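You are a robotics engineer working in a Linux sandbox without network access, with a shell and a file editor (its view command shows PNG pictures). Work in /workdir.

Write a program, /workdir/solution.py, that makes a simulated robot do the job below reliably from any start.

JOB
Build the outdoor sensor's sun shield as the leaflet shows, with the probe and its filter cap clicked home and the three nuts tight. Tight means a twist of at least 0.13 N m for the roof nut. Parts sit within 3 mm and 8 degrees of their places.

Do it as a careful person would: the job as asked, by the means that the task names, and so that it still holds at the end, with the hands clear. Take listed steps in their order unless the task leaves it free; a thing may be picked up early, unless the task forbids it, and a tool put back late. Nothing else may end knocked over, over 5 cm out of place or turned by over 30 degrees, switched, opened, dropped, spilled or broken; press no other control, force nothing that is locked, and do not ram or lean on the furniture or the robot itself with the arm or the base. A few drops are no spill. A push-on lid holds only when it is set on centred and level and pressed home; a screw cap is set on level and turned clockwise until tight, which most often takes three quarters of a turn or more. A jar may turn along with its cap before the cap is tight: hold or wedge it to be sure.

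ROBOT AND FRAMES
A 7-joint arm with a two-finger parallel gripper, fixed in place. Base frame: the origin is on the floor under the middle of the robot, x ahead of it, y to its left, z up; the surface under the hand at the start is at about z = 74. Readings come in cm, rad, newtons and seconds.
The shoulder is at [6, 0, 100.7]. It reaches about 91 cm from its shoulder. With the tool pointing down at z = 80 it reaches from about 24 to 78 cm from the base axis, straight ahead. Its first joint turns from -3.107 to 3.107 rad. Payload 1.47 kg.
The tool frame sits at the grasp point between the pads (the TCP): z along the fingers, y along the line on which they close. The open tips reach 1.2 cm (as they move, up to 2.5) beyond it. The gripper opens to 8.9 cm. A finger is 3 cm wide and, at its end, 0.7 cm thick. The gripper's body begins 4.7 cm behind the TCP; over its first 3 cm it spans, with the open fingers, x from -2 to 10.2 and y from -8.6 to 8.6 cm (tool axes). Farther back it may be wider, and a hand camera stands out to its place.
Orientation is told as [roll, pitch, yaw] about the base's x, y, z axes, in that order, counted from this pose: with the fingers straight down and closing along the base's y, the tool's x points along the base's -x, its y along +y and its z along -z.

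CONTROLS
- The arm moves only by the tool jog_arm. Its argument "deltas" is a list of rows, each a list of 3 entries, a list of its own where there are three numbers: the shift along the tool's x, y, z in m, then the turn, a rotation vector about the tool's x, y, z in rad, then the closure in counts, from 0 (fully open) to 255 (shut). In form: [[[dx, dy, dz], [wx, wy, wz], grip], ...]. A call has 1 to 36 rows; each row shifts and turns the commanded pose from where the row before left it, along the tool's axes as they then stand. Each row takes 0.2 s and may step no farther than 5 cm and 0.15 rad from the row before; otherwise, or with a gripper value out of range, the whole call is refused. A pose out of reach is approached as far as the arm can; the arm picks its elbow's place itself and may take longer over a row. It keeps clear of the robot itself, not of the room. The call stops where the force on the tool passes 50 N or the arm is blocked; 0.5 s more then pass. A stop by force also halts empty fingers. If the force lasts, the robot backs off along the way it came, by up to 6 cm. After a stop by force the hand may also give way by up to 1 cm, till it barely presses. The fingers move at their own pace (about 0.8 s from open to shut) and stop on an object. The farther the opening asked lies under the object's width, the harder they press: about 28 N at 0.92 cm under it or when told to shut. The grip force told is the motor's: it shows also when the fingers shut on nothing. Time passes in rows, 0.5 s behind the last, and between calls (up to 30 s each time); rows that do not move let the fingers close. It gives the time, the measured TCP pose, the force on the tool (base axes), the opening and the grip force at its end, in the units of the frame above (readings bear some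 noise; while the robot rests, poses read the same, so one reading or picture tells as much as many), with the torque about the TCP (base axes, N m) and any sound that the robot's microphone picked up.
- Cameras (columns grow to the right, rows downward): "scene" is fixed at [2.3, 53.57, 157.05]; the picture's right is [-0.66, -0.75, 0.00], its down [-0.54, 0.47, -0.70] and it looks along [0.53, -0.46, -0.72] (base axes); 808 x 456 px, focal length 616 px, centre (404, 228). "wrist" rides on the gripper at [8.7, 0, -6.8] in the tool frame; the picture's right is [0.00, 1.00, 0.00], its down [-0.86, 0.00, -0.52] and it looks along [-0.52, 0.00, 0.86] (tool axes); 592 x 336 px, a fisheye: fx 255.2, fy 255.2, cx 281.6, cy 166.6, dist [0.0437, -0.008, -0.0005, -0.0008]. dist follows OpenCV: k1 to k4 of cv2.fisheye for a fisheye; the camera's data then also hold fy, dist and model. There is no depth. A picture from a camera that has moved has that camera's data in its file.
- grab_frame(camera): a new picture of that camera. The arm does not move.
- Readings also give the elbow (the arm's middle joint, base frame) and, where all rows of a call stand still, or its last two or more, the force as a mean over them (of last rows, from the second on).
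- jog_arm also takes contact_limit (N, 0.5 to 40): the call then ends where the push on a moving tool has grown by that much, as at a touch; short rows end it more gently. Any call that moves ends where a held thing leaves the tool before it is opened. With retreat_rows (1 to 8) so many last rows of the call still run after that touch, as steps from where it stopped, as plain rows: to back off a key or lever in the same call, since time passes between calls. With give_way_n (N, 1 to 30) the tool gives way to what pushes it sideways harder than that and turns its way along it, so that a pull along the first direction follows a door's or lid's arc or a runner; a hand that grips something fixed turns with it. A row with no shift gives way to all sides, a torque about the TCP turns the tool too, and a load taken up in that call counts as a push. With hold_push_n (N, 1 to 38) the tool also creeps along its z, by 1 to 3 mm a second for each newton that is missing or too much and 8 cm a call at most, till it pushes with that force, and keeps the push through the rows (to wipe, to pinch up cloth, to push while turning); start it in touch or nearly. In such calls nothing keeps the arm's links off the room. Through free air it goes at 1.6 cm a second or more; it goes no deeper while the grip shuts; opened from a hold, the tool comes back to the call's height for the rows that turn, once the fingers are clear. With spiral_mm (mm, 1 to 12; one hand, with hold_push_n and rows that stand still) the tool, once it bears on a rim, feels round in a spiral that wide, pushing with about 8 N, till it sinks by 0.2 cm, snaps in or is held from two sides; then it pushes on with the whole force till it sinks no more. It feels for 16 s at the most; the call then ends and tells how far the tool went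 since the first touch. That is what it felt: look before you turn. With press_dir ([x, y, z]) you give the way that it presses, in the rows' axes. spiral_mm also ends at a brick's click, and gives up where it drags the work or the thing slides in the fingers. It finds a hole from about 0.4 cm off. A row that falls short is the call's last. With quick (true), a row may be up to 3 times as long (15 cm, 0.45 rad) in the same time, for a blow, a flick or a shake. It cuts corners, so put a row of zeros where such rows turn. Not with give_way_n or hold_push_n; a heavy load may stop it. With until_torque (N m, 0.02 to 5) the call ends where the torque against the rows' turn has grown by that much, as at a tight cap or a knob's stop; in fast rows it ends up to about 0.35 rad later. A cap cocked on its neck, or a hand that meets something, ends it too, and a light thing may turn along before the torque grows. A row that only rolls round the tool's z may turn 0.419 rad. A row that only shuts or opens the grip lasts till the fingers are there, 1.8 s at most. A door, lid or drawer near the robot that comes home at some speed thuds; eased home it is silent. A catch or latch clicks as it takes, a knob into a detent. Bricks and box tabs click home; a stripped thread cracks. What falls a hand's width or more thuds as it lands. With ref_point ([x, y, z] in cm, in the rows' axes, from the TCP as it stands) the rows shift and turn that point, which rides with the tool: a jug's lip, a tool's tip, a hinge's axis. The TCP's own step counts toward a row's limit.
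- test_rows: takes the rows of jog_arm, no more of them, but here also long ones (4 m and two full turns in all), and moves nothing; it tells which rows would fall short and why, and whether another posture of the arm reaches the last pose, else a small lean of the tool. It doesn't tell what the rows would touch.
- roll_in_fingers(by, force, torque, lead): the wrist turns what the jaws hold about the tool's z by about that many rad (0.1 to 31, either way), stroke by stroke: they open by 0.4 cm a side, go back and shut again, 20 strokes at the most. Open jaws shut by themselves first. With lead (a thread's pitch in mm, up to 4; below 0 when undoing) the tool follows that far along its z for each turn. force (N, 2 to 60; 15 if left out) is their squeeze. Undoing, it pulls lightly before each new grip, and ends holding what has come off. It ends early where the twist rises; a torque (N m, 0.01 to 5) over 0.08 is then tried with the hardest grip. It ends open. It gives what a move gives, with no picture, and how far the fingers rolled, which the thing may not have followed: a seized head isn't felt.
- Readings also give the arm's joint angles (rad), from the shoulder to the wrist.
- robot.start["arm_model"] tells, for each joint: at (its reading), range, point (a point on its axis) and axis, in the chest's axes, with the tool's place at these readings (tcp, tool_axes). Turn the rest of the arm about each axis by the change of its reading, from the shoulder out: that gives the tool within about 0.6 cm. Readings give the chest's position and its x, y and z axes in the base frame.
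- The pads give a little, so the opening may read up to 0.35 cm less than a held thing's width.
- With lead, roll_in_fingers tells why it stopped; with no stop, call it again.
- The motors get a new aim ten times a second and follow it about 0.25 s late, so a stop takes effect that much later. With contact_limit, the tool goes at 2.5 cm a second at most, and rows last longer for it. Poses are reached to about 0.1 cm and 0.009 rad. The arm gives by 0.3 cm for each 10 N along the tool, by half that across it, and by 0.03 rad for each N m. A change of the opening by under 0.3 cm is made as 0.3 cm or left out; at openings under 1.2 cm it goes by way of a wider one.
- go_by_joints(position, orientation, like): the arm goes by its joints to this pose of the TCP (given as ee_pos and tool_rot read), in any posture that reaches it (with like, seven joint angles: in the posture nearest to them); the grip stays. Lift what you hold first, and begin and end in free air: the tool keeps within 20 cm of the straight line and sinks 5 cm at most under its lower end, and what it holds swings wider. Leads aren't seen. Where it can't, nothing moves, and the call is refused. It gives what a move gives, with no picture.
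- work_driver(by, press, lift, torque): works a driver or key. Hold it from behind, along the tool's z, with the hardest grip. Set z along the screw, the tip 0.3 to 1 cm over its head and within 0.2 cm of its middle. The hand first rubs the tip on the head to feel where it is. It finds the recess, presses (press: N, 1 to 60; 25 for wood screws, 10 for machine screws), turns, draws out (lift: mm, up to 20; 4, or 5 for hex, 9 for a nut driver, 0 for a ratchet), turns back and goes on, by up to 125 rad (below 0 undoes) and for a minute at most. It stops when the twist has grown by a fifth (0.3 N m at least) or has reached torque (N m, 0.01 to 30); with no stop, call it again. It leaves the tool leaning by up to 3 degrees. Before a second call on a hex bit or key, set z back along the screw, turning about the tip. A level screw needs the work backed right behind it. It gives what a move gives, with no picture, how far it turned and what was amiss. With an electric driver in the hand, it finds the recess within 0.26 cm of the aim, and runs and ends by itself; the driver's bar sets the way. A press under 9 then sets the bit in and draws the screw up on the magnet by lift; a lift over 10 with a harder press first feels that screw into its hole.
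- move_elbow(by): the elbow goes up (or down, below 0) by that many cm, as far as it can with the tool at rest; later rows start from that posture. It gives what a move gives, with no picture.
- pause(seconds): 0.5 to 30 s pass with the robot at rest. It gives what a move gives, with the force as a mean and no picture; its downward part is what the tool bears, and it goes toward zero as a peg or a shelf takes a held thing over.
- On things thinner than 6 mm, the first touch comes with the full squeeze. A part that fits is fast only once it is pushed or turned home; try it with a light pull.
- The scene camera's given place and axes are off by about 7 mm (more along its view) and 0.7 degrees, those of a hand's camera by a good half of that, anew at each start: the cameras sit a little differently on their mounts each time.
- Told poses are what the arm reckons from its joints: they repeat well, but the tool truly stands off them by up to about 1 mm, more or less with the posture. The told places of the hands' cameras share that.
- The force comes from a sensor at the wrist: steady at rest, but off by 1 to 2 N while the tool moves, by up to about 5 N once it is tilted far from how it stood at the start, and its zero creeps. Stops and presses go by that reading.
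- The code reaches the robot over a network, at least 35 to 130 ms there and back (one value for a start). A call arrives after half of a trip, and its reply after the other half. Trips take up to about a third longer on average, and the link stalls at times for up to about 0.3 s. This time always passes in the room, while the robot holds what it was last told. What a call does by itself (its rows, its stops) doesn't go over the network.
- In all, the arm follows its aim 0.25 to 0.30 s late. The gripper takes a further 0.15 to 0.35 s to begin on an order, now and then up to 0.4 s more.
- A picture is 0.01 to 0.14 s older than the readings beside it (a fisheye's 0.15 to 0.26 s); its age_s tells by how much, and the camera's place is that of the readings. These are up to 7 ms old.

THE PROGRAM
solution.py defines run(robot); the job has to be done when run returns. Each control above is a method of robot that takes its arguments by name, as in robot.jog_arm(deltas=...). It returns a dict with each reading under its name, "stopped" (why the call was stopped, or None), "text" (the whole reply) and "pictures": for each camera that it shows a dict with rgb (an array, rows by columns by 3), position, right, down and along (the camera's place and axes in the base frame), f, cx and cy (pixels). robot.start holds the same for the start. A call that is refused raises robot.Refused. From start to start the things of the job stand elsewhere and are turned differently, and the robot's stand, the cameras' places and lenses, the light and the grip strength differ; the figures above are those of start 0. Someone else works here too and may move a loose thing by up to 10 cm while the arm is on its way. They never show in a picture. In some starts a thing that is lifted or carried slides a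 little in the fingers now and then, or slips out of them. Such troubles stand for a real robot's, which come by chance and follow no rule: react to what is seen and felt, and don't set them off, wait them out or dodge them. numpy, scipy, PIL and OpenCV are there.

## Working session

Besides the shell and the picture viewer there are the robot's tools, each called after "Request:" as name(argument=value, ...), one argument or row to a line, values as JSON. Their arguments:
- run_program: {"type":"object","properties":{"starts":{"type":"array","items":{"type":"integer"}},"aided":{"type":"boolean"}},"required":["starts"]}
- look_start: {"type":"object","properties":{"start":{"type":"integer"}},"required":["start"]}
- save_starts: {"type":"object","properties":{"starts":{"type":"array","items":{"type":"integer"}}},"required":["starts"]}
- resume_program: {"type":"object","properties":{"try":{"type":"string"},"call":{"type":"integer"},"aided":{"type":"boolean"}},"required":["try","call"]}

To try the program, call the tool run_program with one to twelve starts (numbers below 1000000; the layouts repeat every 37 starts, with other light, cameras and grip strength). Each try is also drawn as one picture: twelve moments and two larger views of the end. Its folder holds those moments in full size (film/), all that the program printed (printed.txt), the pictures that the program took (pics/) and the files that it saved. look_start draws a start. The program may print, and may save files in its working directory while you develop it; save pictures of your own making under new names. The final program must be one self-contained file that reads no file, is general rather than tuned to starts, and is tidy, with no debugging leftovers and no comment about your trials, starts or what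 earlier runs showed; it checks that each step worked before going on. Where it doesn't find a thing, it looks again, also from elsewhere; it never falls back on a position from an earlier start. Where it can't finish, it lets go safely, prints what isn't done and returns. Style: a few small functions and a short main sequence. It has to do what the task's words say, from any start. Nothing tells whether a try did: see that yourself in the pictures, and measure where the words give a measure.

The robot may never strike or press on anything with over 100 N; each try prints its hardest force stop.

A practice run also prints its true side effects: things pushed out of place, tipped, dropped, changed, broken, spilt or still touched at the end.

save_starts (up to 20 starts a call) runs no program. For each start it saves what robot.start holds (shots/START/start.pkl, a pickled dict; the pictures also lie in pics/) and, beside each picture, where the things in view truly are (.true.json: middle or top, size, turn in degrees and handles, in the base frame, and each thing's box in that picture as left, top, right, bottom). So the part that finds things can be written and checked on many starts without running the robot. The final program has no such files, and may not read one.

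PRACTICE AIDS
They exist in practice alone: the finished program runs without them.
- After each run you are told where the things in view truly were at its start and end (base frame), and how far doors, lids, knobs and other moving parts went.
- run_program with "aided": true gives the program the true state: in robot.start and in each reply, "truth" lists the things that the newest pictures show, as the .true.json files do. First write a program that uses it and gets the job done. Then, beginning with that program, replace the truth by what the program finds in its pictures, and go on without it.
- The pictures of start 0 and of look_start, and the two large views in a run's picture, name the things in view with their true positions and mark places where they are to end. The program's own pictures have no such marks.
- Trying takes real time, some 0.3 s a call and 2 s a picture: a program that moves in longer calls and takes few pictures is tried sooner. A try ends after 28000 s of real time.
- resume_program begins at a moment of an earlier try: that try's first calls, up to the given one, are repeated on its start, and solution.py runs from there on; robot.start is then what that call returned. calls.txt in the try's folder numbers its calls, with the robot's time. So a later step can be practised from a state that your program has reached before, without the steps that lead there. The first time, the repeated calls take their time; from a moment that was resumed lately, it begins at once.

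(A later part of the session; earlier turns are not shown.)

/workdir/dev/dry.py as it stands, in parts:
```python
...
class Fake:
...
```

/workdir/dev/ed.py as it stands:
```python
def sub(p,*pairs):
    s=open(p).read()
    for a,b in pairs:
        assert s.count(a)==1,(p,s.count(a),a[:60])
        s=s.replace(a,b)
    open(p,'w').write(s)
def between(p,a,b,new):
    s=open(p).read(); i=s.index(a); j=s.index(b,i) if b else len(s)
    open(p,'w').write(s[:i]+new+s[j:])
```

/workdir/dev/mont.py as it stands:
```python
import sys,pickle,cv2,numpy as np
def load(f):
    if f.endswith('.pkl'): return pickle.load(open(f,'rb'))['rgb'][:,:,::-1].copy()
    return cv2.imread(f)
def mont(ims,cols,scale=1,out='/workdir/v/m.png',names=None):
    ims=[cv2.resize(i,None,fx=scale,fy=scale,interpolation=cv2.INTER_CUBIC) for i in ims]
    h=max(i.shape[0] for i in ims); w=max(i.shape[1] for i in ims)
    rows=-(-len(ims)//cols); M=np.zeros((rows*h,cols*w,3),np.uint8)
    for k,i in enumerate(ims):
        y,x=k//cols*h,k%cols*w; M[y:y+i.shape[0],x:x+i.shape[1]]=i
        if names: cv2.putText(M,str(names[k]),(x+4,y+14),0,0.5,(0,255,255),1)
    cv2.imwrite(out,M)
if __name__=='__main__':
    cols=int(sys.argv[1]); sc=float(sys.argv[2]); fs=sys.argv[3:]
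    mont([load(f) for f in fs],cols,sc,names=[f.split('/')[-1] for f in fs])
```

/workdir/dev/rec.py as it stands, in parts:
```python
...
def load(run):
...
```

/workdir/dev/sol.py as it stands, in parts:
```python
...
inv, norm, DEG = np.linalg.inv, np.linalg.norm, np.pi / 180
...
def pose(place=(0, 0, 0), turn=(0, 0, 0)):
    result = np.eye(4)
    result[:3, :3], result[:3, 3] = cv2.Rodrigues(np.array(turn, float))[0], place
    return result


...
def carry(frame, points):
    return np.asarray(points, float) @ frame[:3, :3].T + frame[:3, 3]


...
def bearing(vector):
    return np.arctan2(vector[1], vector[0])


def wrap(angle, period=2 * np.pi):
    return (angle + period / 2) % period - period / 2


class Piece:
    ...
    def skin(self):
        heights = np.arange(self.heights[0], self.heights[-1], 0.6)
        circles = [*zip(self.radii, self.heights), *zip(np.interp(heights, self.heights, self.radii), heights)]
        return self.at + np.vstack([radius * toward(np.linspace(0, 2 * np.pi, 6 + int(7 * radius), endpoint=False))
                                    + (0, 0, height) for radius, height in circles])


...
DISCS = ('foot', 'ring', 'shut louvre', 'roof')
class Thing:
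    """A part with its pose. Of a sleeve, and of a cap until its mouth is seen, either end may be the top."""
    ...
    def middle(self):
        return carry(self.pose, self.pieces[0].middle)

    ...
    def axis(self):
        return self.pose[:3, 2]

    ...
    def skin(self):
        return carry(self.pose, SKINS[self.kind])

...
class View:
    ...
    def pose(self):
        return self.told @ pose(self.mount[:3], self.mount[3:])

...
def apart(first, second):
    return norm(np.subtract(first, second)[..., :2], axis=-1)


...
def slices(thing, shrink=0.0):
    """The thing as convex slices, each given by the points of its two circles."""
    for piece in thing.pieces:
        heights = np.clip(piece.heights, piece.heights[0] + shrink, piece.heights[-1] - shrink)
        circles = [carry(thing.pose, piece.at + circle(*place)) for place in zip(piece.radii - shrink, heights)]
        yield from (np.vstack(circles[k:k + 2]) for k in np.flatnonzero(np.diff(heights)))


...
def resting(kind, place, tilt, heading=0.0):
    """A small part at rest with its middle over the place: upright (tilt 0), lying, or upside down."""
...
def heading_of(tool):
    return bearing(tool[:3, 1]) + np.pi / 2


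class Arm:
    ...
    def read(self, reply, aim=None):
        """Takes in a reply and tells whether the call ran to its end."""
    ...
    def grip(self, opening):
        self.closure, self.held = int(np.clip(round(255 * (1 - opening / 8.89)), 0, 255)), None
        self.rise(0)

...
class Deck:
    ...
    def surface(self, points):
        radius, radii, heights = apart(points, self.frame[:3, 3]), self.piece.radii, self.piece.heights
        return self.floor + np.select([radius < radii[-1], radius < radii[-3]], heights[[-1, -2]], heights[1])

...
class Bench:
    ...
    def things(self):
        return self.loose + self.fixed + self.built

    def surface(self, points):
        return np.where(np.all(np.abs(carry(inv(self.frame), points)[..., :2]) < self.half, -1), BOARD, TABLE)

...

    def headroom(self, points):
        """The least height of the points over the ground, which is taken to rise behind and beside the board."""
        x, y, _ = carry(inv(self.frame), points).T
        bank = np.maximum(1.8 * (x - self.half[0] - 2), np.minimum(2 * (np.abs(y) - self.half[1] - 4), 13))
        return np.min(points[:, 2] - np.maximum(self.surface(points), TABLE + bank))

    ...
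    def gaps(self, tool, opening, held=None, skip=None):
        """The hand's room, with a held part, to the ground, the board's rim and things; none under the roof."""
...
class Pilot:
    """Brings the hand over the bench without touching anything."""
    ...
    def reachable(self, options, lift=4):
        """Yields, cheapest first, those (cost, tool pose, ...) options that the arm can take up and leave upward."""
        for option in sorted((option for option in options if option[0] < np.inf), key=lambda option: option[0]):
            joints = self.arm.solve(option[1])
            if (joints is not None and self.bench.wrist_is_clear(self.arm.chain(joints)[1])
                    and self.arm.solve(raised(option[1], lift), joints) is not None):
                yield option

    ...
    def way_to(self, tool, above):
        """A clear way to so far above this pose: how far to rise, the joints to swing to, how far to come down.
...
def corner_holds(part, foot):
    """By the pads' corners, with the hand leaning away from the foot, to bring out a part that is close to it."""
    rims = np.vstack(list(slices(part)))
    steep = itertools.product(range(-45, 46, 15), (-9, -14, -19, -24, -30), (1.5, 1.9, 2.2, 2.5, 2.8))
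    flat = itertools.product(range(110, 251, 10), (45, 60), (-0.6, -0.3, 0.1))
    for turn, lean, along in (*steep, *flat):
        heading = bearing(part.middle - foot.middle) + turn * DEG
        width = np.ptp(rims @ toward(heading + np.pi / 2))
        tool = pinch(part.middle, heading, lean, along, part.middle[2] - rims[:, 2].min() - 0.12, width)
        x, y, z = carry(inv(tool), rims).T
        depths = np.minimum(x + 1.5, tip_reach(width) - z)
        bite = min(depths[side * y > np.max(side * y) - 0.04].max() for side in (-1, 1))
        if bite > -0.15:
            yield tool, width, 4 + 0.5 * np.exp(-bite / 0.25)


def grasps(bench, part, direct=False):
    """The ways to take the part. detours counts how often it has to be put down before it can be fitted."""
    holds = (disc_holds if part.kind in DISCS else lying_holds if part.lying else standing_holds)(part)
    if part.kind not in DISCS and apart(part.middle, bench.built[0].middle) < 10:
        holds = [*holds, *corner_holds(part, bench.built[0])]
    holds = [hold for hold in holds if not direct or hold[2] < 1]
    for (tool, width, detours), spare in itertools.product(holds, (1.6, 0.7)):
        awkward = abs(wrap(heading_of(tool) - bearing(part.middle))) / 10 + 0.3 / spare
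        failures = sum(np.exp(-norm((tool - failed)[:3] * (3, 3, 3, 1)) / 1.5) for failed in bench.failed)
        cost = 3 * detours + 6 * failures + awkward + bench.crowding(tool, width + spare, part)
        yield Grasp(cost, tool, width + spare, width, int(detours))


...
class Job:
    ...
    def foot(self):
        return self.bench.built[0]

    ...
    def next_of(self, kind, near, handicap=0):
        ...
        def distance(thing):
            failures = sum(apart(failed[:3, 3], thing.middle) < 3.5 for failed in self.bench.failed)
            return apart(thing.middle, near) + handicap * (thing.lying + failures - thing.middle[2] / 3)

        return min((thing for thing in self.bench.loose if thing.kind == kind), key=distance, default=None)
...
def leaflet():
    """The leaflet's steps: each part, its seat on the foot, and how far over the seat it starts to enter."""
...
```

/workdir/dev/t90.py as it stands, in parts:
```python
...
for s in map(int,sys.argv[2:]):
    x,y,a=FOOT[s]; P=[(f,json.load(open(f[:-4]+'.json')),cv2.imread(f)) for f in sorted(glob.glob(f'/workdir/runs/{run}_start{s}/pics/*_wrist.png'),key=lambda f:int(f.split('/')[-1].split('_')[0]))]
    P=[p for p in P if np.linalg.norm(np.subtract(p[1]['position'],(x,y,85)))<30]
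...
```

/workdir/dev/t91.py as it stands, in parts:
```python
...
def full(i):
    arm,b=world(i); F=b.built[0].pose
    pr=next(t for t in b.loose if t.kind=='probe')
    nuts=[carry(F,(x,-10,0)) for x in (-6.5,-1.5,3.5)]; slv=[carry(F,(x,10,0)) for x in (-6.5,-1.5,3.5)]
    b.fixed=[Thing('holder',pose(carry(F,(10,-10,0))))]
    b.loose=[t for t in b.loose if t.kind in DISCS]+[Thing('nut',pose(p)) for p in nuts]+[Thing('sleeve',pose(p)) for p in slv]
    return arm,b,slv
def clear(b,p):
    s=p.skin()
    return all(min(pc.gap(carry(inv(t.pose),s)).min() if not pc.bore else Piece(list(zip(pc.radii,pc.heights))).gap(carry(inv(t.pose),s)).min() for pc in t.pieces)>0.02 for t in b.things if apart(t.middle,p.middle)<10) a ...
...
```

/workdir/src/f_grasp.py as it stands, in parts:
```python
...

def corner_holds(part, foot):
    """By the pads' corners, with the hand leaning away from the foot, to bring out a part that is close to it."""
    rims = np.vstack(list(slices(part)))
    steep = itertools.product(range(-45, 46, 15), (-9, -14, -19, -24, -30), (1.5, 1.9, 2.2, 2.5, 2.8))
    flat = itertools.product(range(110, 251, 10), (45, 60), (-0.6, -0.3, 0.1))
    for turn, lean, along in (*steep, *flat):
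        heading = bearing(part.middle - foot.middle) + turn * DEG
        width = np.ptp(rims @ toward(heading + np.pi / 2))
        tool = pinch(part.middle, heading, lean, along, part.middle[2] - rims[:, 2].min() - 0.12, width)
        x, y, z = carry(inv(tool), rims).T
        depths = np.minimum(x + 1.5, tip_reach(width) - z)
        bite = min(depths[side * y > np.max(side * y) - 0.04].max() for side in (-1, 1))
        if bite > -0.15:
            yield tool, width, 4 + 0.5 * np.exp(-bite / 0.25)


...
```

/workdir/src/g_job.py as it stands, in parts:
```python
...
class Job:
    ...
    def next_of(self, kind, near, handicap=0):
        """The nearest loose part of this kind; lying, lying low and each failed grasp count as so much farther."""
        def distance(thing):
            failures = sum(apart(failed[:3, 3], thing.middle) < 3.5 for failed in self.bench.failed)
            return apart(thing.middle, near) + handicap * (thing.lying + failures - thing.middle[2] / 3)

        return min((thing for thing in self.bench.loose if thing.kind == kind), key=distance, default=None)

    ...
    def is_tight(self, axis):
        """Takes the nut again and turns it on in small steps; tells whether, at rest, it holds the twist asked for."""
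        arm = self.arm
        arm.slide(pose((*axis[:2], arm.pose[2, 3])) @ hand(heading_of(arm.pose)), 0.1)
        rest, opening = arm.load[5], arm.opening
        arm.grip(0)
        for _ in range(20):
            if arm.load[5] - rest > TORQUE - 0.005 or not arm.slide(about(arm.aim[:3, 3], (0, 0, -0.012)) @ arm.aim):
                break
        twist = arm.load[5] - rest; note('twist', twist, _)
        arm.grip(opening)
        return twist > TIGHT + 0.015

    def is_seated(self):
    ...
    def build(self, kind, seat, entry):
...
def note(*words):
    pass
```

```bash
cd /workdir && python3 - <<'E'
import glob,itertools
for f in sorted(glob.glob('runs/031_start*/calls.txt')):
    L=[l.split() for l in open(f) if l[0].isdigit()]
    out=[]
    for k,l in enumerate(L):
        if l[3]=='roll_in_fingers' and L[k+1][3]!='roll_in_fingers':
            n=len(list(itertools.takewhile(lambda m:m[3]=='jog_arm',L[k+1:])))
            out.append((n-4,round(float(l[1])-float(L[k-1][1]))))
    print(f[14:18],out)
E
awk 'NR>640 && NR<790' runs/031_start1006/calls.txt | awk '{printf "%s:%s:%s ",$1,$2,substr($4,1,3)}'; echo; ls runs/031_start1006/pics/*.png | xargs -n1 basename | tr '\n' ' ' | sed 's/_wrist.png//g' | cut -c330-
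```

```text
1000 [(2, 37), (1, 45), (2, 45)]
1003 [(4, 37), (19, 52), (8, 11), (18, 44)]
1006 [(3, 45), (1, 46), (2, 46)]
1009 [(5, 38), (1, 46), (4, 45)]
1012 [(2, 38), (1, 47), (2, 45)]
1015 [(1, 46), (2, 45), (1, 46)]
1018 []
1021 [(6, 45), (3, 45), (1, 45)]
1024 [(5, 38), (1, 46), (2, 37)]
1027 [(6, 46), (5, 46), (2, 44)]
1030 [(3, 37), (2, 46), (1, 45)]
1033 [(4, 37), (1, 46), (2, 45)]
641:1055.3:jog 642:1055.4:gra 643:1057.9:jog 644:1059.8:go_ 645:1062.8:jog 646:1062.8:gra 647:1065.8:jog 648:1067.2:jog 649:1068.0:jog 650:1068.8:jog 651:1069.6:jog 652:1070.4:jog 653:1072.8:jog 654:1073.8:jog 655:1074.8:jog 656:1075.9:jog 657:1076.9:jog 658:1077.9:jog 659:1078.9:jog 660:1080.0:jog 661:1081.0:jog 662:1082.0:jog 663:1083.1:jog 664:1084.2:jog 665:1085.2:jog 666:1086.2:jog 667:1087.2:jog 668:1088.3:jog 669:1089.3:jog 670:1090.9:jog 671:1091.7:jog 672:1092.5:jog 673:1093.3:jog 674:1094.3:jog 675:1095.1:jog 676:1096.7:jog 677:1097.7:jog 678:1098.7:jog 679:1099.7:jog 680:1100.7:jog 681:1101.9:jog 682:1102.9:jog 683:1103.9:jog 684:1105.2:jog 685:1106.2:jog 686:1107.2:jog 687:1108.2:jog 688:1109.3:jog 689:1110.3:jog 690:1111.3:jog 691:1112.3:jog 692:1113.4:jog 693:1114.4:jog 694:1115.4:jog 695:1116.5:jog 696:1117.5:jog 697:1118.6:jog 698:1120.2:jog 699:1121.2:jog 700:1122.2:jog 701:1123.0:jog 702:1123.8:jog 703:1124.7:jog 704:1127.1:jog 705:1128.1:jog 706:1129.1:jog 707:1130.1:jog 708:1131.2:jog 709:1132.2:jog 710:1133.2:jog 711:1134.2:jog 712:1135.2:jog 713:1136.2:jog 714:1137.2:jog 715:1138.2:jog 716:1139.3:jog 717:1140.9:jog 718:1142.5:jog 719:1145.3:jog 720:1146.3:jog 721:1147.3:jog 722:1148.4:jog 723:1149.5:jog 724:1150.5:jog 725:1151.5:jog 726:1152.5:jog 727:1153.7:jog 728:1154.7:jog 729:1155.7:jog 730:1156.7:jog 731:1157.8:jog 732:1158.8:jog 733:1159.8:jog 734:1160.8:jog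 735:1161.9:jog 736:1162.9:jog 737:1164.5:jog 738:1165.5:jog 739:1166.5:jog 740:1167.5:jog 741:1169.1:jog 742:1170.1:jog 743:1172.1:jog 744:1173.2:jog 745:1174.2:jog 746:1175.2:jog 747:1176.0:jog 748:1177.0:jog 749:1178.0:jog 750:1179.6:jog 751:1181.2:jog 752:1182.4:go_ 753:1184.2:jog 754:1184.3:gra 755:1187.9:jog 756:1189.3:jog 757:1190.1:jog 758:1190.9:jog 759:1191.7:jog 760:1192.5:jog 761:1194.9:jog 762:1195.8:jog 763:1197.0:jog 764:1200.0:jog 765:1200.0:gra 766:1203.6:jog 767:1206.2:go_ 768:1209.2:jog 769:1209.3:gra 770:1213.1:jog 771:1215.1:go_ 772:1217.1:go_ 773:1226.1:jog 774:1226.2:gra 775:1233.0:jog 776:1237.5:jog 777:1239.8:go_ 778:1242.2:go_ 779:1251.2:jog 780:1251.3:gra 781:1257.5:jog 782:1258.5:jog 783:1259.3:jog 784:1260.3:jog 785:1261.2:jog 786:1262.0:jog 787:1263.2:jog 788:1264.6:jog 789:1265.6:jog 
 543 547 551 556 566 570 582 585 589 594 602 607 618 622 624 628 638 643 656 658 662 670 680 684 694 698 808 819 824 829 835 845 850 874 876 878 883 893 897 920 923 926 931 941 945 987 
```

```bash
cd /workdir && ls runs/031_start1009/pics/*.png | xargs -n1 basename | tr '\n' ' ' | sed 's/_wrist.png//g' | cut -c1-260; echo; python3 - <<'E'
import glob,json,numpy as np
for s,a,b in((1009,75,200),(1012,200,420)):
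  print(s)
  for f in sorted(glob.glob(f'runs/031_start{s}/pics/*_wrist.json')):
    n=int(f.split('/')[-1][:3]); j=json.load(open(f))
    if a<=n<=b:
        R=np.array([j['right'],j['down'],j['along']]).T@np.array([[0,1,0],[-.8555,0,-.5179],[-.5179,0,.8555]]); t=np.array(j['position'])-R@(8.7,0,-6.8)
        if t[2]<86: print(n,t.round(1),'lean %.0f'%np.degrees(np.arcsin(R[2,0])),end=' | ')
        else: print(n,end=' ')
  print()
E
```

```text
000_scene.png 000 002 005 007 010 012 015 017 020 025 028 034 046 054 058 084 089 093 099 111 113 116 118 120 123 127 129 133 137 147 158 160 165 175 182 186 228 232 236 246 251 263 266 270 281 285 295 299 303 314 318 329 333 344 349 360 364 375 379 391 394 40

1009
84 89 93 99 [ 64.9 -15.7  81.6] lean -30 | 111 113 116 118 120 123 127 129 133 [ 70.6 -21.7  81.6] lean -30 | 137 [ 70.8 -21.8  81.2] lean 0 | 147 [ 70.8 -21.7  81.6] lean 0 | 158 160 165 [71.  -2.6 81.6] lean -30 | 175 [71.  -2.7 82.1] lean -30 | 182 186 [ 54.7 -10.   85.7] lean 60 | 
1012
200 202 204 208 211 [53.5 10.7 82.4] lean 0 | 221 [53.4 10.7 82.9] lean 0 | 226 236 240 244 [66.8 10.3 82.5] lean 0 | 255 [66.8 10.4 83. ] lean -0 | 259 271 275 287 [53.3 23.3 83. ] lean 1 | 291 303 306 317 [ 53.4 -43.2  83. ] lean 0 | 321 332 335 346 [66.8 23.6 82.9] lean 0 | 351 362 365 370 [ 54.9 -27.8  82.5] lean 0 | 378 [ 54.9 -27.9  82.9] lean 0 | 382 394 397 401 [ 76.4 -44.3  82.9] lean 35 | 411 [ 76.5 -44.4  83.3] lean 35 | 
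```

```bash
cd /workdir && python3 dev/mont.py 3 0.75 runs/031_start1009/pics/{089,093,099,127,129,133}_wrist.png runs/031_start1012/pics/{430,432}_wrist.png 2>/dev/null || python3 dev/mont.py 3 0.75 runs/031_start1009/pics/{089,093,099,127,129,133}_wrist.png; ls runs/031_start1012/pics/*.png | xargs -n1 basename | tr '\n' ' ' | sed 's/_wrist.png//g' | cut -c1-260;  python3 - <<'E'
import glob,json,numpy as np
for s,a,b in((1012,75,215),):
  for f in sorted(glob.glob(f'runs/031_start{s}/pics/*_wrist.json')):
    n=int(f.split('/')[-1][:3]); j=json.load(open(f))
    if a<=n<=b:
        R=np.array([j['right'],j['down'],j['along']]).T@np.array([[0,1,0],[-.8555,0,-.5179],[-.5179,0,.8555]]); t=np.array(j['position'])-R@(8.7,0,-6.8)
        if t[2]<86: print(n,t.round(1),'lean %.0f'%np.degrees(np.arcsin(R[2,0])),end=' | ')
        else: print(n,end=' ')
  print()
E
```

```text
000_scene.png 000 002 005 007 010 012 015 017 020 025 028 034 046 055 059 083 088 095 102 106 117 128 130 135 146 153 156 177 180 184 193 195 197 200 202 204 208 211 221 226 236 240 244 255 259 271 275 287 291 303 306 317 321 332 335 346 351 362 365 370 378 38
83 88 [71.3 -8.7 85.4] lean 20 | 95 [68.8 -3.4 80.5] lean 55 | 102 [76.7 -9.7 81.7] lean -30 | 106 [76.8 -9.2 81.1] lean 0 | 117 [76.9 -9.4 81.5] lean -0 | 128 130 135 [71.5 -2.2 81.6] lean -30 | 146 [71.5 -2.1 82.1] lean -30 | 153 156 [54.9 -9.9 85.7] lean 60 | 177 180 184 [ 53.8 -29.1  82.5] lean -0 | 193 195 197 200 202 204 208 211 [53.5 10.7 82.4] lean 0 | 
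```

View /workdir/v/m.png

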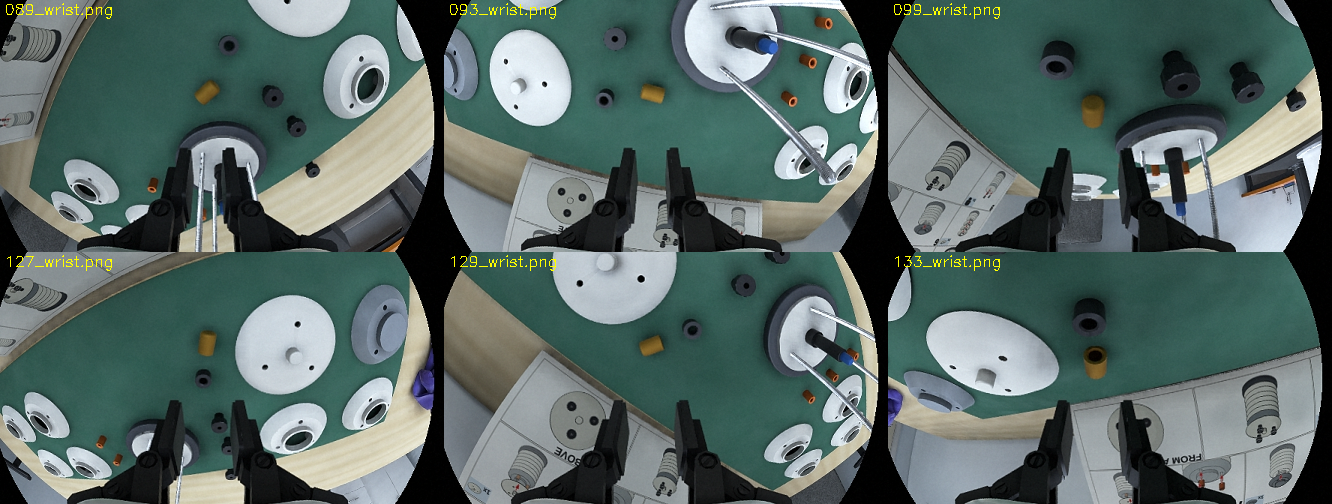

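```bash
cd /workdir && cp -r src old/src_ctx12 && python3 - <<'E'
import sys
sys.path.insert(0,'dev')
from ed import sub,between
sub('src/f_grasp.py',
('''    """By the pads' corners, with the hand leaning away from the foot, to bring out a part that is close to it."""
    rims = np.vstack(list(slices(part)))
    steep = itertools.product(range(-45, 46, 15), (-9, -14, -19, -24, -30), (1.5, 1.9, 2.2, 2.5, 2.8))
    flat = itertools.product(range(110, 251, 10), (45, 60), (-0.6, -0.3, 0.1))
    for turn, lean, along in (*steep, *flat):
''','''    """By the pads' corners, to bring out a part that is hemmed in; best with the hand leaning away from the foot."""
    rims = np.vstack(list(slices(part)))
    steep = itertools.product(range(-180, 180, 15), (-9, -14, -19, -24, -30), (1.5, 1.9, 2.2, 2.5, 2.8))
    flat = itertools.product(range(0, 360, 10), (45, 60), (-0.6, -0.3, 0.1))
    for turn, lean, along in (*steep, *flat):
'''),
('''        if bite > -0.15:
''','''        if bite > -0.15 and width < 3.2:
'''),
('''    if part.kind not in DISCS and apart(part.middle, bench.built[0].middle) < 10:
''','''    if part.kind not in DISCS and (apart(part.middle, bench.built[0].middle) < 10 or bench.failures(part)):
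'''))
sub('src/e_bench.py' if __import__('os').path.exists('src/e_bench.py') else __import__('glob').glob('src/e_*')[0],
('''    def headroom(self, points):
''','''    def failures(self, part):
        return sum(apart(failed[:3, 3], part.middle) < 3.5 for failed in self.failed)

    def headroom(self, points):
'''))
sub('src/g_job.py',
('''            failures = sum(apart(failed[:3, 3], thing.middle) < 3.5 for failed in self.bench.failed)
            return apart(thing.middle, near) + handicap * (thing.lying + failures - thing.middle[2] / 3)
''','''            hardship = thing.lying + self.bench.failures(thing) - thing.middle[2] / 3
            return apart(thing.middle, near) + handicap * hardship
'''))
E
cat > dev/t92.py <<'E'
"""hard cases only: positions without a plain hold, and what the fallback makes of them"""
from t91 import *
kind=sys.argv[1]; T=float(sys.argv[2]); rng=np.random.default_rng(int(sys.argv[3]) if len(sys.argv)>3 else 2); res=[]
arm,b,slv=full(19); P=Pilot(arm,b); F=b.built[0].pose; steps=leaflet()
n={'probe':0,'cap':1,'sleeve':9,'nut':13}[kind]; b.built+=[Thing(k,F@s) for k,s,_ in steps[:n]]
if n>=9: b.loose=[t for t in b.loose if t.kind in('roof','nut')]
if n>=9: b.fixed+=[Thing('peg',pose(p)) for p in slv]
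if n>=13: b.loose=[]; b.fixed+=[Thing('peg',pose(carry(F,(x,-10,0)))) for x in (-6.5,-1.5,3.5)]
import sol; ch=sol.corner_holds; t0=time.time(); N=0
while time.time()-t0<T:
    xy=carry(F,(rng.uniform(-12,17),rng.uniform(-20,20),0) if n<9 else (rng.uniform(-13,13),rng.uniform(-13,13),0)); xy[2]=b.surface(xy)
    if -(3.2 if kind=='probe' else 1.2)<carry(inv(b.frame),xy)[0]+b.half[0]<.1: continue
    p=resting(kind,xy,np.pi/2 if kind=='probe' else rng.choice([0,np.pi,np.pi/2,np.pi/2,np.pi/2,np.pi/2]),rng.uniform(0,6.3))
    if not clear(b,p): continue
    N+=1; b.failed=[]; sol.corner_holds=lambda *a:[]
    if next(P.reachable(grasps(b,p)),None): continue
    sol.corner_holds=ch; b.failed=[p.pose]*2; t1=time.time(); g=next(P.reachable(grasps(b,p)),None); res.append(g is not None)
    s='NONE' if g is None else 'cost %.1f turn %.0f lean %.0f w %.1f/%.1f x %.2f way %s'%(g.cost,wrap(heading_of(g.tool)-bearing(p.middle-F[:3,3]))/DEG,np.arcsin(g.tool[2,0])/DEG,g.width,g.opening,carry(inv(g.tool),p.middle)[0],P.way_to(g.tool,3.5) is not None)
    print(carry(inv(F),p.middle)[:2].round(1),'lying' if p.lying else 'up' if p.axis[2]>0 else 'down',round(bearing(p.axis)/DEG),*['%s %.1f'%x[::-1] for x in sorted((round(float(apart(t.middle,p.middle)-t.radius),1),t.kind) for t in b.things[:len(b.things)-n])[:2]],'->',s,'%.1fs'%(time.time()-t1),flush=True)
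print(kind,N,'hard',len(res),'left',len(res)-sum(res))
E
(python3 dev/t92.py cap 45 > v/o1.txt 2>&1 &  python3 dev/t92.py nut 45 > v/o2.txt 2>&1; wait); cat v/o1.txt v/o2.txt
```

```text
[7.1 2.5] down 156 foot 1.8 sleeve 7.7 -> cost 13.7 turn 15 lean -14 w 1.6/3.2 x -0.87 way True 3.2s
[ 6.7 -3.7] lying -174 foot 2.0 nut 6.0 -> cost 13.1 turn 0 lean -9 w 2.5/4.1 x -0.48 way True 2.2s
[ -0.2 -12.2] lying 65 nut 1.5 ring 2.9 -> cost 14.6 turn -150 lean -9 w 2.7/3.4 x -0.09 way True 2.4s
[  8.7 -12.3] lying -162 holder 1.8 roof 1.9 -> cost 13.3 turn -50 lean 45 w 2.7/4.3 x -0.81 way True 3.3s
[ 0.3 -8.2] down -125 nut 1.5 foot 2.5 -> cost 14.6 turn -45 lean -30 w 1.6/3.2 x -0.29 way True 5.4s
[ 15.6 -13.9] down -115 roof 2.0 holder 5.9 -> cost 13.3 turn -40 lean 45 w 1.6/3.2 x -0.38 way True 3.9s
[ 2.3 16.5] lying -94 ring 0.9 ring 3.5 -> cost 13.2 turn -120 lean 45 w 2.7/4.3 x -1.09 way True 3.3s
[ 2.1 15.7] lying 88 ring 1.3 ring 4.0 -> cost 13.0 turn -120 lean 45 w 2.7/4.3 x -1.09 way True 2.5s
[ 1.3 -8.9] lying 97 nut 1.5 nut 2.0 -> cost 13.8 turn 60 lean -9 w 2.6/4.2 x -1.08 way True 2.7s
[  7.1 -11.1] lying 133 holder 2.2 nut 2.8 -> cost 13.4 turn 50 lean 45 w 2.6/4.2 x -1.09 way True 2.4s
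[ 1.6 -7.5] lying 73 foot 2.0 nut 2.1 -> cost 15.4 turn 30 lean -19 w 2.7/3.4 x -0.80 way True 3.7s
cap 58 hard 11 left 0
[-6.2 -5.2] lying 33 foot 2.4 peg 4.5 -> cost 14.4 turn 15 lean -24 w 2.3/3.9 x -0.22 way True 5.0s
[-2.8 -8.1] lying 125 peg 2.0 foot 2.9 -> cost 13.9 turn 30 lean -19 w 2.4/4.0 x -0.58 way True 4.1s
[ 0.3 10.2] lying 115 peg 1.5 peg 3.0 -> cost 13.6 turn -60 lean -30 w 2.3/3.9 x -0.23 way True 4.0s
[ 8.7 -3. ] lying -146 foot 3.5 holder 6.2 -> NONE 5.3s
[ 6.9 -2.4] lying 71 foot 1.6 holder 7.3 -> NONE 3.9s
[ 5.6 -8. ] lying -162 peg 2.6 foot 4.0 -> cost 13.7 turn 120 lean 60 w 2.7/3.4 x -0.80 way True 4.9s
[ 5.6 -6.8] lying 27 foot 3.1 peg 3.5 -> cost 13.4 turn -30 lean -19 w 2.6/4.2 x -0.20 way True 5.4s
nut 36 hard 7 left 2
```

```bash
cd /workdir && for s in 1 2 4 8 9 10; do echo "-- $s"; grep -E '   X|> grasp|!!' runs/025_start$s/log.txt | sed -n '/laid/,$p' | grep -v laid | cut -c1-70 | sed 's/   > //;s/   X //' | tr '\n' '|' | cut -c1-900; echo; done; for s in 55 208 209 210; do echo "-- $s"; grep -E '   X|> grasp|!!' runs/030_start$s/log.txt | cut -c1-70 | sed 's/   > //;s/   X //' | tr '\n' '|' | cut -c1-900; echo; done
```

```text
-- 1
tow sleeve|grasp 15.21 4 True 191.78|grasp 14.71 4 True 191.36|picked False 1.8|tow sleeve|grasp 14.64 4 True 25.37|grasp 14.26 4 True 25.75|picked False 1.85|tow sleeve|grasp 9.97 2 True -60.4|grasp 14.73 4 True 82.69|grasp 14.3 4 True 82.24|picked False 0.92|tow nut|grasp 14.14 4 False 137.68|grasp 13.68 4 False 137.3|picked False 2.24|    robot.log('tow',kind); direct=job.pick(kind); robot.log('   X|

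-- 2
tow sleeve|grasp 14.75 4 True 240.34|grasp 14.75 4 True 242.05|picked False 1.8|it slipped out of the fingers|tow sleeve|grasp 2.17 0 True 63.42|grasp 2.61 0 True 61.14|picked True 1.15|tow sleeve|grasp 14.79 4 True -59.34|grasp 14.95 4 True -59.38|picked False 1.84|tow nut|grasp 14.05 4 False 11.1|grasp 13.62 4 False 10.3|picked False 2.23|there is no place to put the nut down|    robot.log('tow',kind); direct=job.pick(kind); robot.log('   X|

-- 4
tow sleeve|grasp 14.94 4 True 150.29|grasp 14.45 4 True 150.28|picked False 1.89|tow sleeve|grasp 14.21 4 True -6.21|grasp 13.71 4 True -6.24|it slipped out of the fingers|tow sleeve|grasp 8.15 2 True 36.2|grasp 7.64 2 True 35.19|picked False 1.15|tow nut|grasp 14.28 4 False -87.67|grasp 13.85 4 False -87.67|picked False 2.24|tow nut|grasp 14.19 4 False 91.53|grasp 13.78 4 False 91.0|    robot.log('tow',kind); direct=job.pick(kind); robot.log('   X|

-- 8
tow sleeve|grasp 14.58 4 True 104.2|grasp 14.17 4 True 104.21|the fingers did not close on it|tow sleeve|grasp 16.78 4 True 105.95|grasp 16.36 4 True 105.71|the fingers did not close on it|tow sleeve|grasp 19.33 4 True 104.37|grasp 18.85 4 True 104.75|the fingers did not close on it|tow sleeve|grasp 21.74 4 True 100.3|grasp 21.49 4 True 100.72|picked False 1.16|tow sleeve|grasp 8.64 2 True 78.93|grasp 8.23 2 True 78.84|picked False 1.16|    robot.log('tow',kind); direct=job.pick(kind); robot.log('   X|

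-- 9
tow sleeve|grasp 15.28 4 True 184.42|grasp 14.93 4 True 183.73|the fingers did not close on it|tow sleeve|grasp 17.25 4 True 165.02|grasp 16.15 4 True 149.17|grasp 15.57 4 True 149.32|picked False 1.73|tow sleeve|grasp 14.92 4 True 111.16|grasp 14.35 4 True 110.96|picked False 1.81|tow sleeve|grasp 14.58 4 True 51.08|grasp 14.32 4 True 50.03|picked False 1.77|tow nut|    robot.log('tow',kind); direct=job.pick(kind); robot.log('   X|

-- 10
tow sleeve|grasp 14.51 4 True 12.63|grasp 14.63 4 True 13.21|picked False 1.85|tow sleeve|grasp 14.19 4 True 70.69|grasp 13.75 4 True 70.49|the fingers did not close on it|tow sleeve|grasp 8.53 2 True 262.26|grasp 8.22 2 True 261.63|picked False 1.15|tow sleeve|grasp 16.34 4 True -86.07|grasp 16.24 4 True -70.52|grasp 15.59 4 True -70.64|the fingers did not close on it|tow sleeve|grasp 19.25 4 True -82.08|grasp 18.96 4 True -81.41|the fingers did not close on it|tow sleeve|the fingers cannot get at it|tow nut|grasp 14.08 4 False 250.04|grasp 13.56 4 False 249.71|picked False 2.2|    robot.log('tow',kind); direct=job.pick(kind); robot.log('   X|

-- 55
grasp 0.57 0 False 60.0|grasp 0.07 0 False 60.0|grasp 0.53 0 True 87.35|grasp 0.74 0 False 267.68|grasp 0.23 0 False 268.03|slip cap 12 [54.4  -8.02 97.86]|sees [(array([56.62, -8.02, 77.94]), array([0., 0., 1.]))] foot [|   !! cap: the fingers cannot get at it; looking again|   !! cap: the fingers cannot get at it; looking again|   !! cap: the fingers cannot get at it; looking again|   !! cap: the fingers cannot get at it; looking again|   !! cap: the fingers cannot get at it; looking again|grasp 3.25 0 False 270.0|grasp 2.65 0 False 270.0|grasp 0.48 0 False 74.07|grasp -0.02 0 False 74.15|built|

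-- 208
grasp 0.57 0 False 255.0|grasp 0.07 0 False 255.0|grasp 0.64 0 True 240.86|grasp 6.44 2 False 61.08|grasp 5.94 2 False 60.55|grasp 0.52 0 False -89.89|grasp 0.03 0 False -89.81|slip cap 12 [54.43  1.85 97.7 ]|sees [(array([63.19,  8.16, 75.8 ]), array([0.97, 0.24, 0.  ]))] |grasp 6.88 2 True 10.8|grasp 6.42 2 True 11.17|grasp 0.78 0 False -28.73|grasp 0.29 0 False -29.9|grasp 0.47 0 False -69.19|grasp -0.03 0 False -69.21|built|

-- 209
grasp 0.55 0 False 255.0|grasp 0.05 0 False 255.0|slip probe 5 [55.   -9.6  88.73]|sees [(array([ 50.66, -12.53,  76.34]), array([-0.73, -0.57, -0.3|grasp 4.51 1 False 219.01|grasp 4.21 1 False 218.9|grasp 0.73 0 False -59.95|grasp 0.26 0 False -59.02|grasp 1.05 0 True 122.34|grasp 7.05 2 False -59.47|grasp 6.55 2 False -59.58|grasp 0.66 0 False 269.61|grasp 0.14 0 False -89.57|slip cap 0 [ 55.06 -10.03  85.68]|sees [(array([ 58.61, -11.5 ,  77.72]), array([ 0.7 ,  0.72, -0. |   !! cap: the fingers cannot get at it; looking again|   !! cap: the fingers cannot get at it; looking again|   !! cap: the fingers cannot get at it; looking again|   !! cap: the fingers cannot get at it; looking again|   !! cap: the fingers cannot get at it; looking again|

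-- 210
grasp 0.53 0 False 255.0|grasp 0.03 0 False 255.0|slip probe 5 [ 54.84 -19.45  88.81]|sees [(array([ 57.65, -22.98,  77.16]), array([-0.9 ,  0.44,  0.0|   !! probe: the fingers cannot get at it; looking again|grasp 10.81 2 False 63.67|grasp 10.28 2 False 64.31|grasp 0.65 0 False 29.85|grasp 0.16 0 False 29.2|grasp 0.75 0 True 204.15|grasp 6.85 2 False 23.56|grasp 6.34 2 False 23.75|grasp 0.49 0 False 269.13|grasp -0.01 0 False -89.59|slip cap 5 [ 54.33 -19.45  90.77]|sees [(array([ 64.37, -10.73,  75.79]), array([-0.77,  0.64, -0. |grasp 1.23 0 True -41.77|grasp 1.77 0 False 144.39|grasp 1.28 0 False 138.02|grasp 0.45 0 False -45.95|grasp -0.04 0 False -45.9|built|
```

```bash
cd /workdir; for s in runs/031_start*; do echo $s $(stat -c %y $s/pics/000_scene.png $s/solution.py $s/calls.txt $s/film.png $(ls $s/pics/*.png | tail -1) | cut -c12-19); done; for s in runs/030_start* ; do echo $s $(stat -c %y $s/rec00.pkl $s/log.txt $s/film.png 2>/dev/null| cut -c12-19) $(tail -1 $s/calls.txt); done; cat dev/rec.py | head -40
```

```text
runs/031_start1000 00:00:00 17:49:07 00:00:00 00:00:00 00:00:00
runs/031_start1003 00:00:00 17:49:07 00:00:00 00:00:00 00:00:00
runs/031_start1006 00:00:00 17:50:14 00:00:00 00:00:00 00:00:00
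runs/031_start1009 00:00:00 17:49:40 00:00:00 00:00:00 00:00:00
runs/031_start1012 00:00:00 17:50:08 00:00:00 00:00:00 00:00:00
runs/031_start1015 00:00:00 17:49:35 00:00:00 00:00:00 00:00:00
runs/031_start1018 00:00:00 17:49:07 00:00:00 00:00:00 00:00:00
runs/031_start1021 00:00:00 17:50:12 00:00:00 00:00:00 00:00:00
runs/031_start1024 00:00:00 17:49:40 00:00:00 00:00:00 00:00:00
runs/031_start1027 00:00:00 17:49:07 00:00:00 00:00:00 00:00:00
runs/031_start1030 00:00:00 17:50:12 00:00:00 00:00:00 00:00:00
runs/031_start1033 00:00:00 17:49:42 00:00:00 00:00:00 00:00:00
runs/030_start200 17:11:17 17:11:17 00:00:00 171 309.0 s jog_arm
runs/030_start201 17:12:47 17:12:47 00:00:00 187 332.7 s jog_arm
runs/030_start202 17:22:43 17:22:43 00:00:00 291 461.4 s jog_arm
runs/030_start204 17:13:32 17:13:32 00:00:00 170 353.0 s jog_arm
runs/030_start205 17:11:38 17:11:38 00:00:00 158 294.5 s jog_arm
runs/030_start206 17:13:51 17:13:51 00:00:00 199 338.7 s jog_arm
runs/030_start207 17:11:19 17:11:19 00:00:00 146 297.8 s jog_arm
runs/030_start208 17:17:38 17:19:30 00:00:00 247 447.7 s jog_arm
runs/030_start209 17:16:05 17:37:57 00:00:00 330 898.1 s go_by_joints
runs/030_start210 17:16:50 17:29:27 00:00:00 314 640.7 s jog_arm
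runs/030_start55 17:15:48 17:32:51 00:00:00 282 748.3 s jog_arm
runs/030_start73 17:12:56 17:12:56 00:00:00 177 338.8 s jog_arm
"""recording proxy used while developing"""
import pickle,time,traceback,numpy as np
class Rec:
    def __init__(s,r):
        s.r=r; s.start=r.start; s.Refused=r.Refused; s.f=open('rec00.pkl','wb'); s.part=0; s.lg=open('log.txt','w'); s.n=0; s.t=0; s.truth=None; s.end=time.time()+1e6; s.dump('start',{},r.start)
    def dump(s,name,k,o):
        if s.f.tell()>30e6: s.part+=1; s.f=open('rec%02d.pkl'%s.part,'wb')
        pickle.dump((name,k,o),s.f); s.f.flush()
    def log(s,*a): print(*a,file=s.lg,flush=True)
    def __getattr__(s,name):
        def call(**k):
            s.n+=1
            if time.time()>s.end: raise TimeoutError('wall clock guard')
            try: o=getattr(s.r,name)(**k)
            except s.r.Refused as e:
                s.dump(name,k,str(e)); s.log('#%d'%s.n,name,'REFUSED',str(e)[:200],k); raise
            s.dump(name,k,dict(o)); s.truth=o.get('truth',s.truth)
            who='<'.join(f.name for f in traceback.extract_stack()[-2:-7:-1] if f.name not in('<genexpr>','slide','rise','swing','look'))
            if name=='grab_frame': s.log('#%d'%s.n,'pic',who); return o
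            std={'stopped','text','time','ee_pos','tool_rot','ft_force','moment','width','grip_force','joint angles','elbow',"joints allow a turn about the tool's z of",'chest position','chest axes','truth','pictures','mean force'}
            s.log('#%d'%s.n,name[:3],who,'t%.0f'%o['time'],time.strftime('%H%M%S'),o['ee_pos'],'F',o['ft_force'],'w',o['width'],(o['stopped'] or '')[:70],{k[:14]:str(v)[:90] for k,v in o.items() if k not in std and not k.startswith('stop')} or '',*[l for l in o['text'].split('\n') if ':' not in l])
            return o
        return call
def load(run):
    import glob
    out=[]
    for p in sorted(glob.glob('/workdir/runs/%s/rec*.pkl'%run)):
        f=open(p,'rb')
        while True:
            try: out.append(pickle.load(f))
            except (EOFError,pickle.UnpicklingError): break
    return out
```

```bash
cd /workdir && python3 - <<'E'
import glob,re
for f in sorted(glob.glob('runs/0[23]*/log.txt')):
    step='';foot=None;L=open(f).read().split('\n')
    for k,l in enumerate(L):
        if l.startswith('== step'): step=l.split()[3]
        m=re.match(r'   > foot \S+ \[\s*(\S+)\s+(\S+)',l)
        if m: foot=float(m[1]),float(m[2])
        if 'left the tool' in l and l.startswith('#'):
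            p=re.search(r'\[(\S+), (\S+), (\S+)\]',l); p=[float(x) for x in p.groups()] if p else None
            d=((p[0]-foot[0])**2+(p[1]-foot[1])**2)**.5 if p and foot else -1
            print(f[5:-8],step,l.split()[1],l.split()[2][:32],'d %.0f z %.0f'%(d,p[2] if p else 0))
E
```

```text
021_start15 probe jog follow<travel d 2 z 102
021_start29 sleeve jog follow<travel d 11 z 91
021_start29 nut go_ travel<put_down<build<run d 28 z 83
024_start12 roof go_ travel<approach<thread_on<set_on d 8 z 104
024_start21 nut jog follow<travel d 11 z 88
024_start24 ring jog follow<travel d 20 z 97
024_start24 nut jog follow<travel d 11 z 95
024_start25 cap go_ travel<put_down<build<run d 16 z 83
024_start25 nut jog follow<travel d 11 z 104
024_start30 sleeve jog follow<pick d 11 z 80
024_start32 shut jog follow<travel d 26 z 89
024_start6 sleeve jog follow<travel d 12 z 89
025_start2  go_ travel<put_down<tow_virtual<run d 4 z 100
025_start4  jog follow<pick d 9 z 80
029_start39 roof go_ travel<approach<thread_on<set_on d 22 z 86
029_start46 nut go_ travel<approach<thread_on<screw_ d 4 z 103
029_start55 probe jog follow<approach<thread_on d 2 z 88
029_start68 nut jog follow<travel<approach d 11 z 96
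```

```bash
cd /workdir && python3 - <<'E'
import sys
sys.path.insert(0,'dev')
from ed import sub,between
sub('src/f_grasp.py',
('''to bring out a part that is hemmed in; best with the hand leaning away from the foot."""''','''to bring out a part that is hemmed in; best square to it and with a deep bite."""'''),
('''def corner_holds(part, foot):''','''def corner_holds(part, outward):'''),
('''        heading = bearing(part.middle - foot.middle) + turn * DEG
''','''        heading = outward + turn * DEG
'''),
('''        if bite > -0.15 and width < 3.2:
            yield tool, width, 4 + 0.5 * np.exp(-bite / 0.25)
''','''        skew = part.lying * abs(np.sin(2 * (heading - bearing(part.axis))))
        if bite > -0.15 and width < 3.2:
            yield tool, width, 4 + 0.5 * np.exp(-bite / 0.25) + 0.2 * skew
'''),
('''    if part.kind not in DISCS and (apart(part.middle, bench.built[0].middle) < 10 or bench.failures(part)):
        holds = [*holds, *corner_holds(part, bench.built[0])]
    holds = [hold for hold in holds if not direct or hold[2] < 1]
''','''    foot, low = bench.built[0].middle, part.kind not in DISCS and np.ptp(part.skin()[:, 2]) < 4
    if direct:
        holds = [hold for hold in holds if hold[2] < 1]
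    elif low and (apart(part.middle, foot) < 10 or bench.failures(part)):
        holds = [*holds, *corner_holds(part, bearing(part.middle - foot))]
'''))
sub('src/g_job.py',
('''        twist = arm.load[5] - rest; note('twist', twist, _)
        arm.grip(opening)
''','''        twist = arm.load[5] - rest
        arm.grip(opening)
        print(f'nut: it holds a twist of {twist:.3f} N m')
'''))
E
cat > dev/t93.py <<'E'
"""the 1018 scene, whole control flow on the stand-in"""
import sys; sys.argv=sys.argv[:1]
exec(open('/workdir/dev/dry.py').read())
from t91 import full
for mid,ang in (((69,-24.6),-59),((69,-24.6),121),((69,-24.6),31)):
    arm,b,_=full(19); F0=b.built[0].pose; b.built.append(Thing('probe',F0@leaflet()[0][1])); b.loose.append(resting('cap',(*mid,75),np.pi/2,ang*DEG))
    job=Job.__new__(Job); job.arm,job.bench,job.pilot,job.rounds=arm,b,Pilot(arm,b),0; F=arm.robot=Fake(arm); arm.look=lambda:None
    job.refit=lambda *a:True; job.see_held=lambda v:None; job.see_foot=lambda *a:True
    def fm(v,c): c.either_way=False
    sol.find_mouth=fm; sol.note=lambda *w: w[0] in('grasp','put') and print('  ',*[np.round(x,2) if isinstance(x,(float,np.ndarray)) else x for x in w])
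    job.find=lambda kind:(job.next_of(kind,arm.pose[:3,3],100),[None]); hv=job.hover
    def hover(k):
        p,g=hv(k); F.width=g.width; print('   lean %.0f w %.2f/%.2f'%(np.arcsin(g.tool[2,0])/DEG,g.width,g.opening),carry(inv(g.tool),p.middle),np.round(b.gaps(g.tool,g.opening,skip=p),2)); return p,g
    job.hover=hover; job.is_seated=lambda:True; job.take_stock=lambda:None; t0=time.time()
    job.build(*leaflet()[1]); print(ang,'ok',F.n,'%.0fs'%(time.time()-t0))
E
(python3 dev/t93.py > v/o1.txt 2>&1; python3 dev/t92.py probe 25 >> v/o1.txt 2>&1 ) &  python3 dev/t92.py sleeve 55 > v/o2.txt 2>&1; wait; cat v/o1.txt v/o2.txt
```

```text
   grasp 9.87 2 False 31.0
   grasp 9.37 2 False 31.0
   lean 30 w 2.20/3.80 [-0.915  0.     2.083] [ 0.23 10.97  0.24]
   put [66.  -1.  75.8] [ 0.5  -0.87  0.  ] 30.0 0.0
   grasp 0.84 0 False -60.0
   grasp 0.34 0 False -60.0
   lean -30 w 1.60/3.20 [0.849 0.    2.125] [ 0.19 10.54  1.12]
-59 ok 41 4s
   grasp 9.87 2 False 31.0
   grasp 9.37 2 False 31.0
   lean 30 w 2.20/3.80 [-0.915  0.     2.083] [ 0.23 10.97  0.24]
   put [66.  11.  75.8] [-1.  0.  0.] 90.0 0.0
   grasp 1.02 0 False 180.0
   grasp 0.52 0 False 180.0
   lean -30 w 1.60/3.20 [0.849 0.    2.125] [0.19 3.09 1.23]
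121 ok 40 4s
   grasp 9.96 2 False 31.0
   grasp 9.46 2 False 31.0
   lean 45 w 1.60/3.20 [-1.04   0.     2.039] [0.18 8.48 0.2 ]
   put [66.  11.  75.8] [-0. -1.  0.] 270.0 45.0
   grasp 0.79 0 False 270.0
   grasp 0.29 0 False 270.0
   lean -30 w 1.60/3.20 [0.849 0.    2.125] [0.19 9.57 1.45]
31 ok 42 4s
[ 0.9 -7.3] lying 18 foot 1.6 nut 2.7 -> NONE 0.3s
[ 5.8 -8.6] lying -32 nut 1.7 holder 3.6 -> NONE 0.3s
[  7.5 -11.8] lying 93 holder 2.2 roof 2.7 -> NONE 0.3s
[7.1 1.8] lying 112 foot 1.6 sleeve 8.4 -> NONE 0.3s
[ 1.2 -8.7] lying -110 nut 1.7 nut 2.0 -> NONE 0.3s
[-6.1 12.2] lying -137 sleeve 1.6 ring 3.0 -> NONE 0.3s
[ -5.1 -13.2] lying -150 ring 1.8 nut 2.4 -> NONE 0.2s
[ 14.  -12.9] lying -27 roof 1.9 holder 4.0 -> NONE 0.3s
[ 5.2 -5.6] lying -175 foot 1.9 nut 3.8 -> NONE 0.3s
[2.2 7.1] lying -165 foot 1.7 sleeve 2.6 -> NONE 0.3s
[ -5.4 -13.9] lying -133 ring 1.1 nut 3.1 -> NONE 0.3s
[ 15.9 -12.6] lying 87 roof 3.2 holder 5.6 -> NONE 0.3s
[-1.7 -7.9] lying 33 nut 1.1 foot 2.4 -> NONE 0.4s
[-2.5 12. ] lying -155 sleeve 1.6 ring 2.6 -> NONE 0.3s
[ 15.6 -15. ] lying -29 roof 1.1 holder 6.6 -> NONE 0.5s
probe 120 hard 15 left 15
[-2.8 -8.1] lying 125 nut 1.3 foot 2.9 -> NONE 2.4s
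[ 8.7 -3. ] lying -146 foot 3.5 holder 6.2 -> cost 14.5 turn -30 lean -9 w 1.9/3.5 x -0.75 way True 5.4s
[ 6.9 -2.4] lying 71 foot 1.6 holder 7.3 -> NONE 5.5s
[ 5.6 -8. ] lying -162 nut 1.9 foot 4.0 -> cost 16.1 turn 110 lean 45 w 2.0/3.6 x -0.95 way True 2.7s
[ 5.6 -6.8] lying 27 nut 2.8 foot 3.1 -> cost 15.3 turn 130 lean 45 w 2.2/2.9 x -1.23 way True 3.2s
sleeve 41 hard 5 left 2
```

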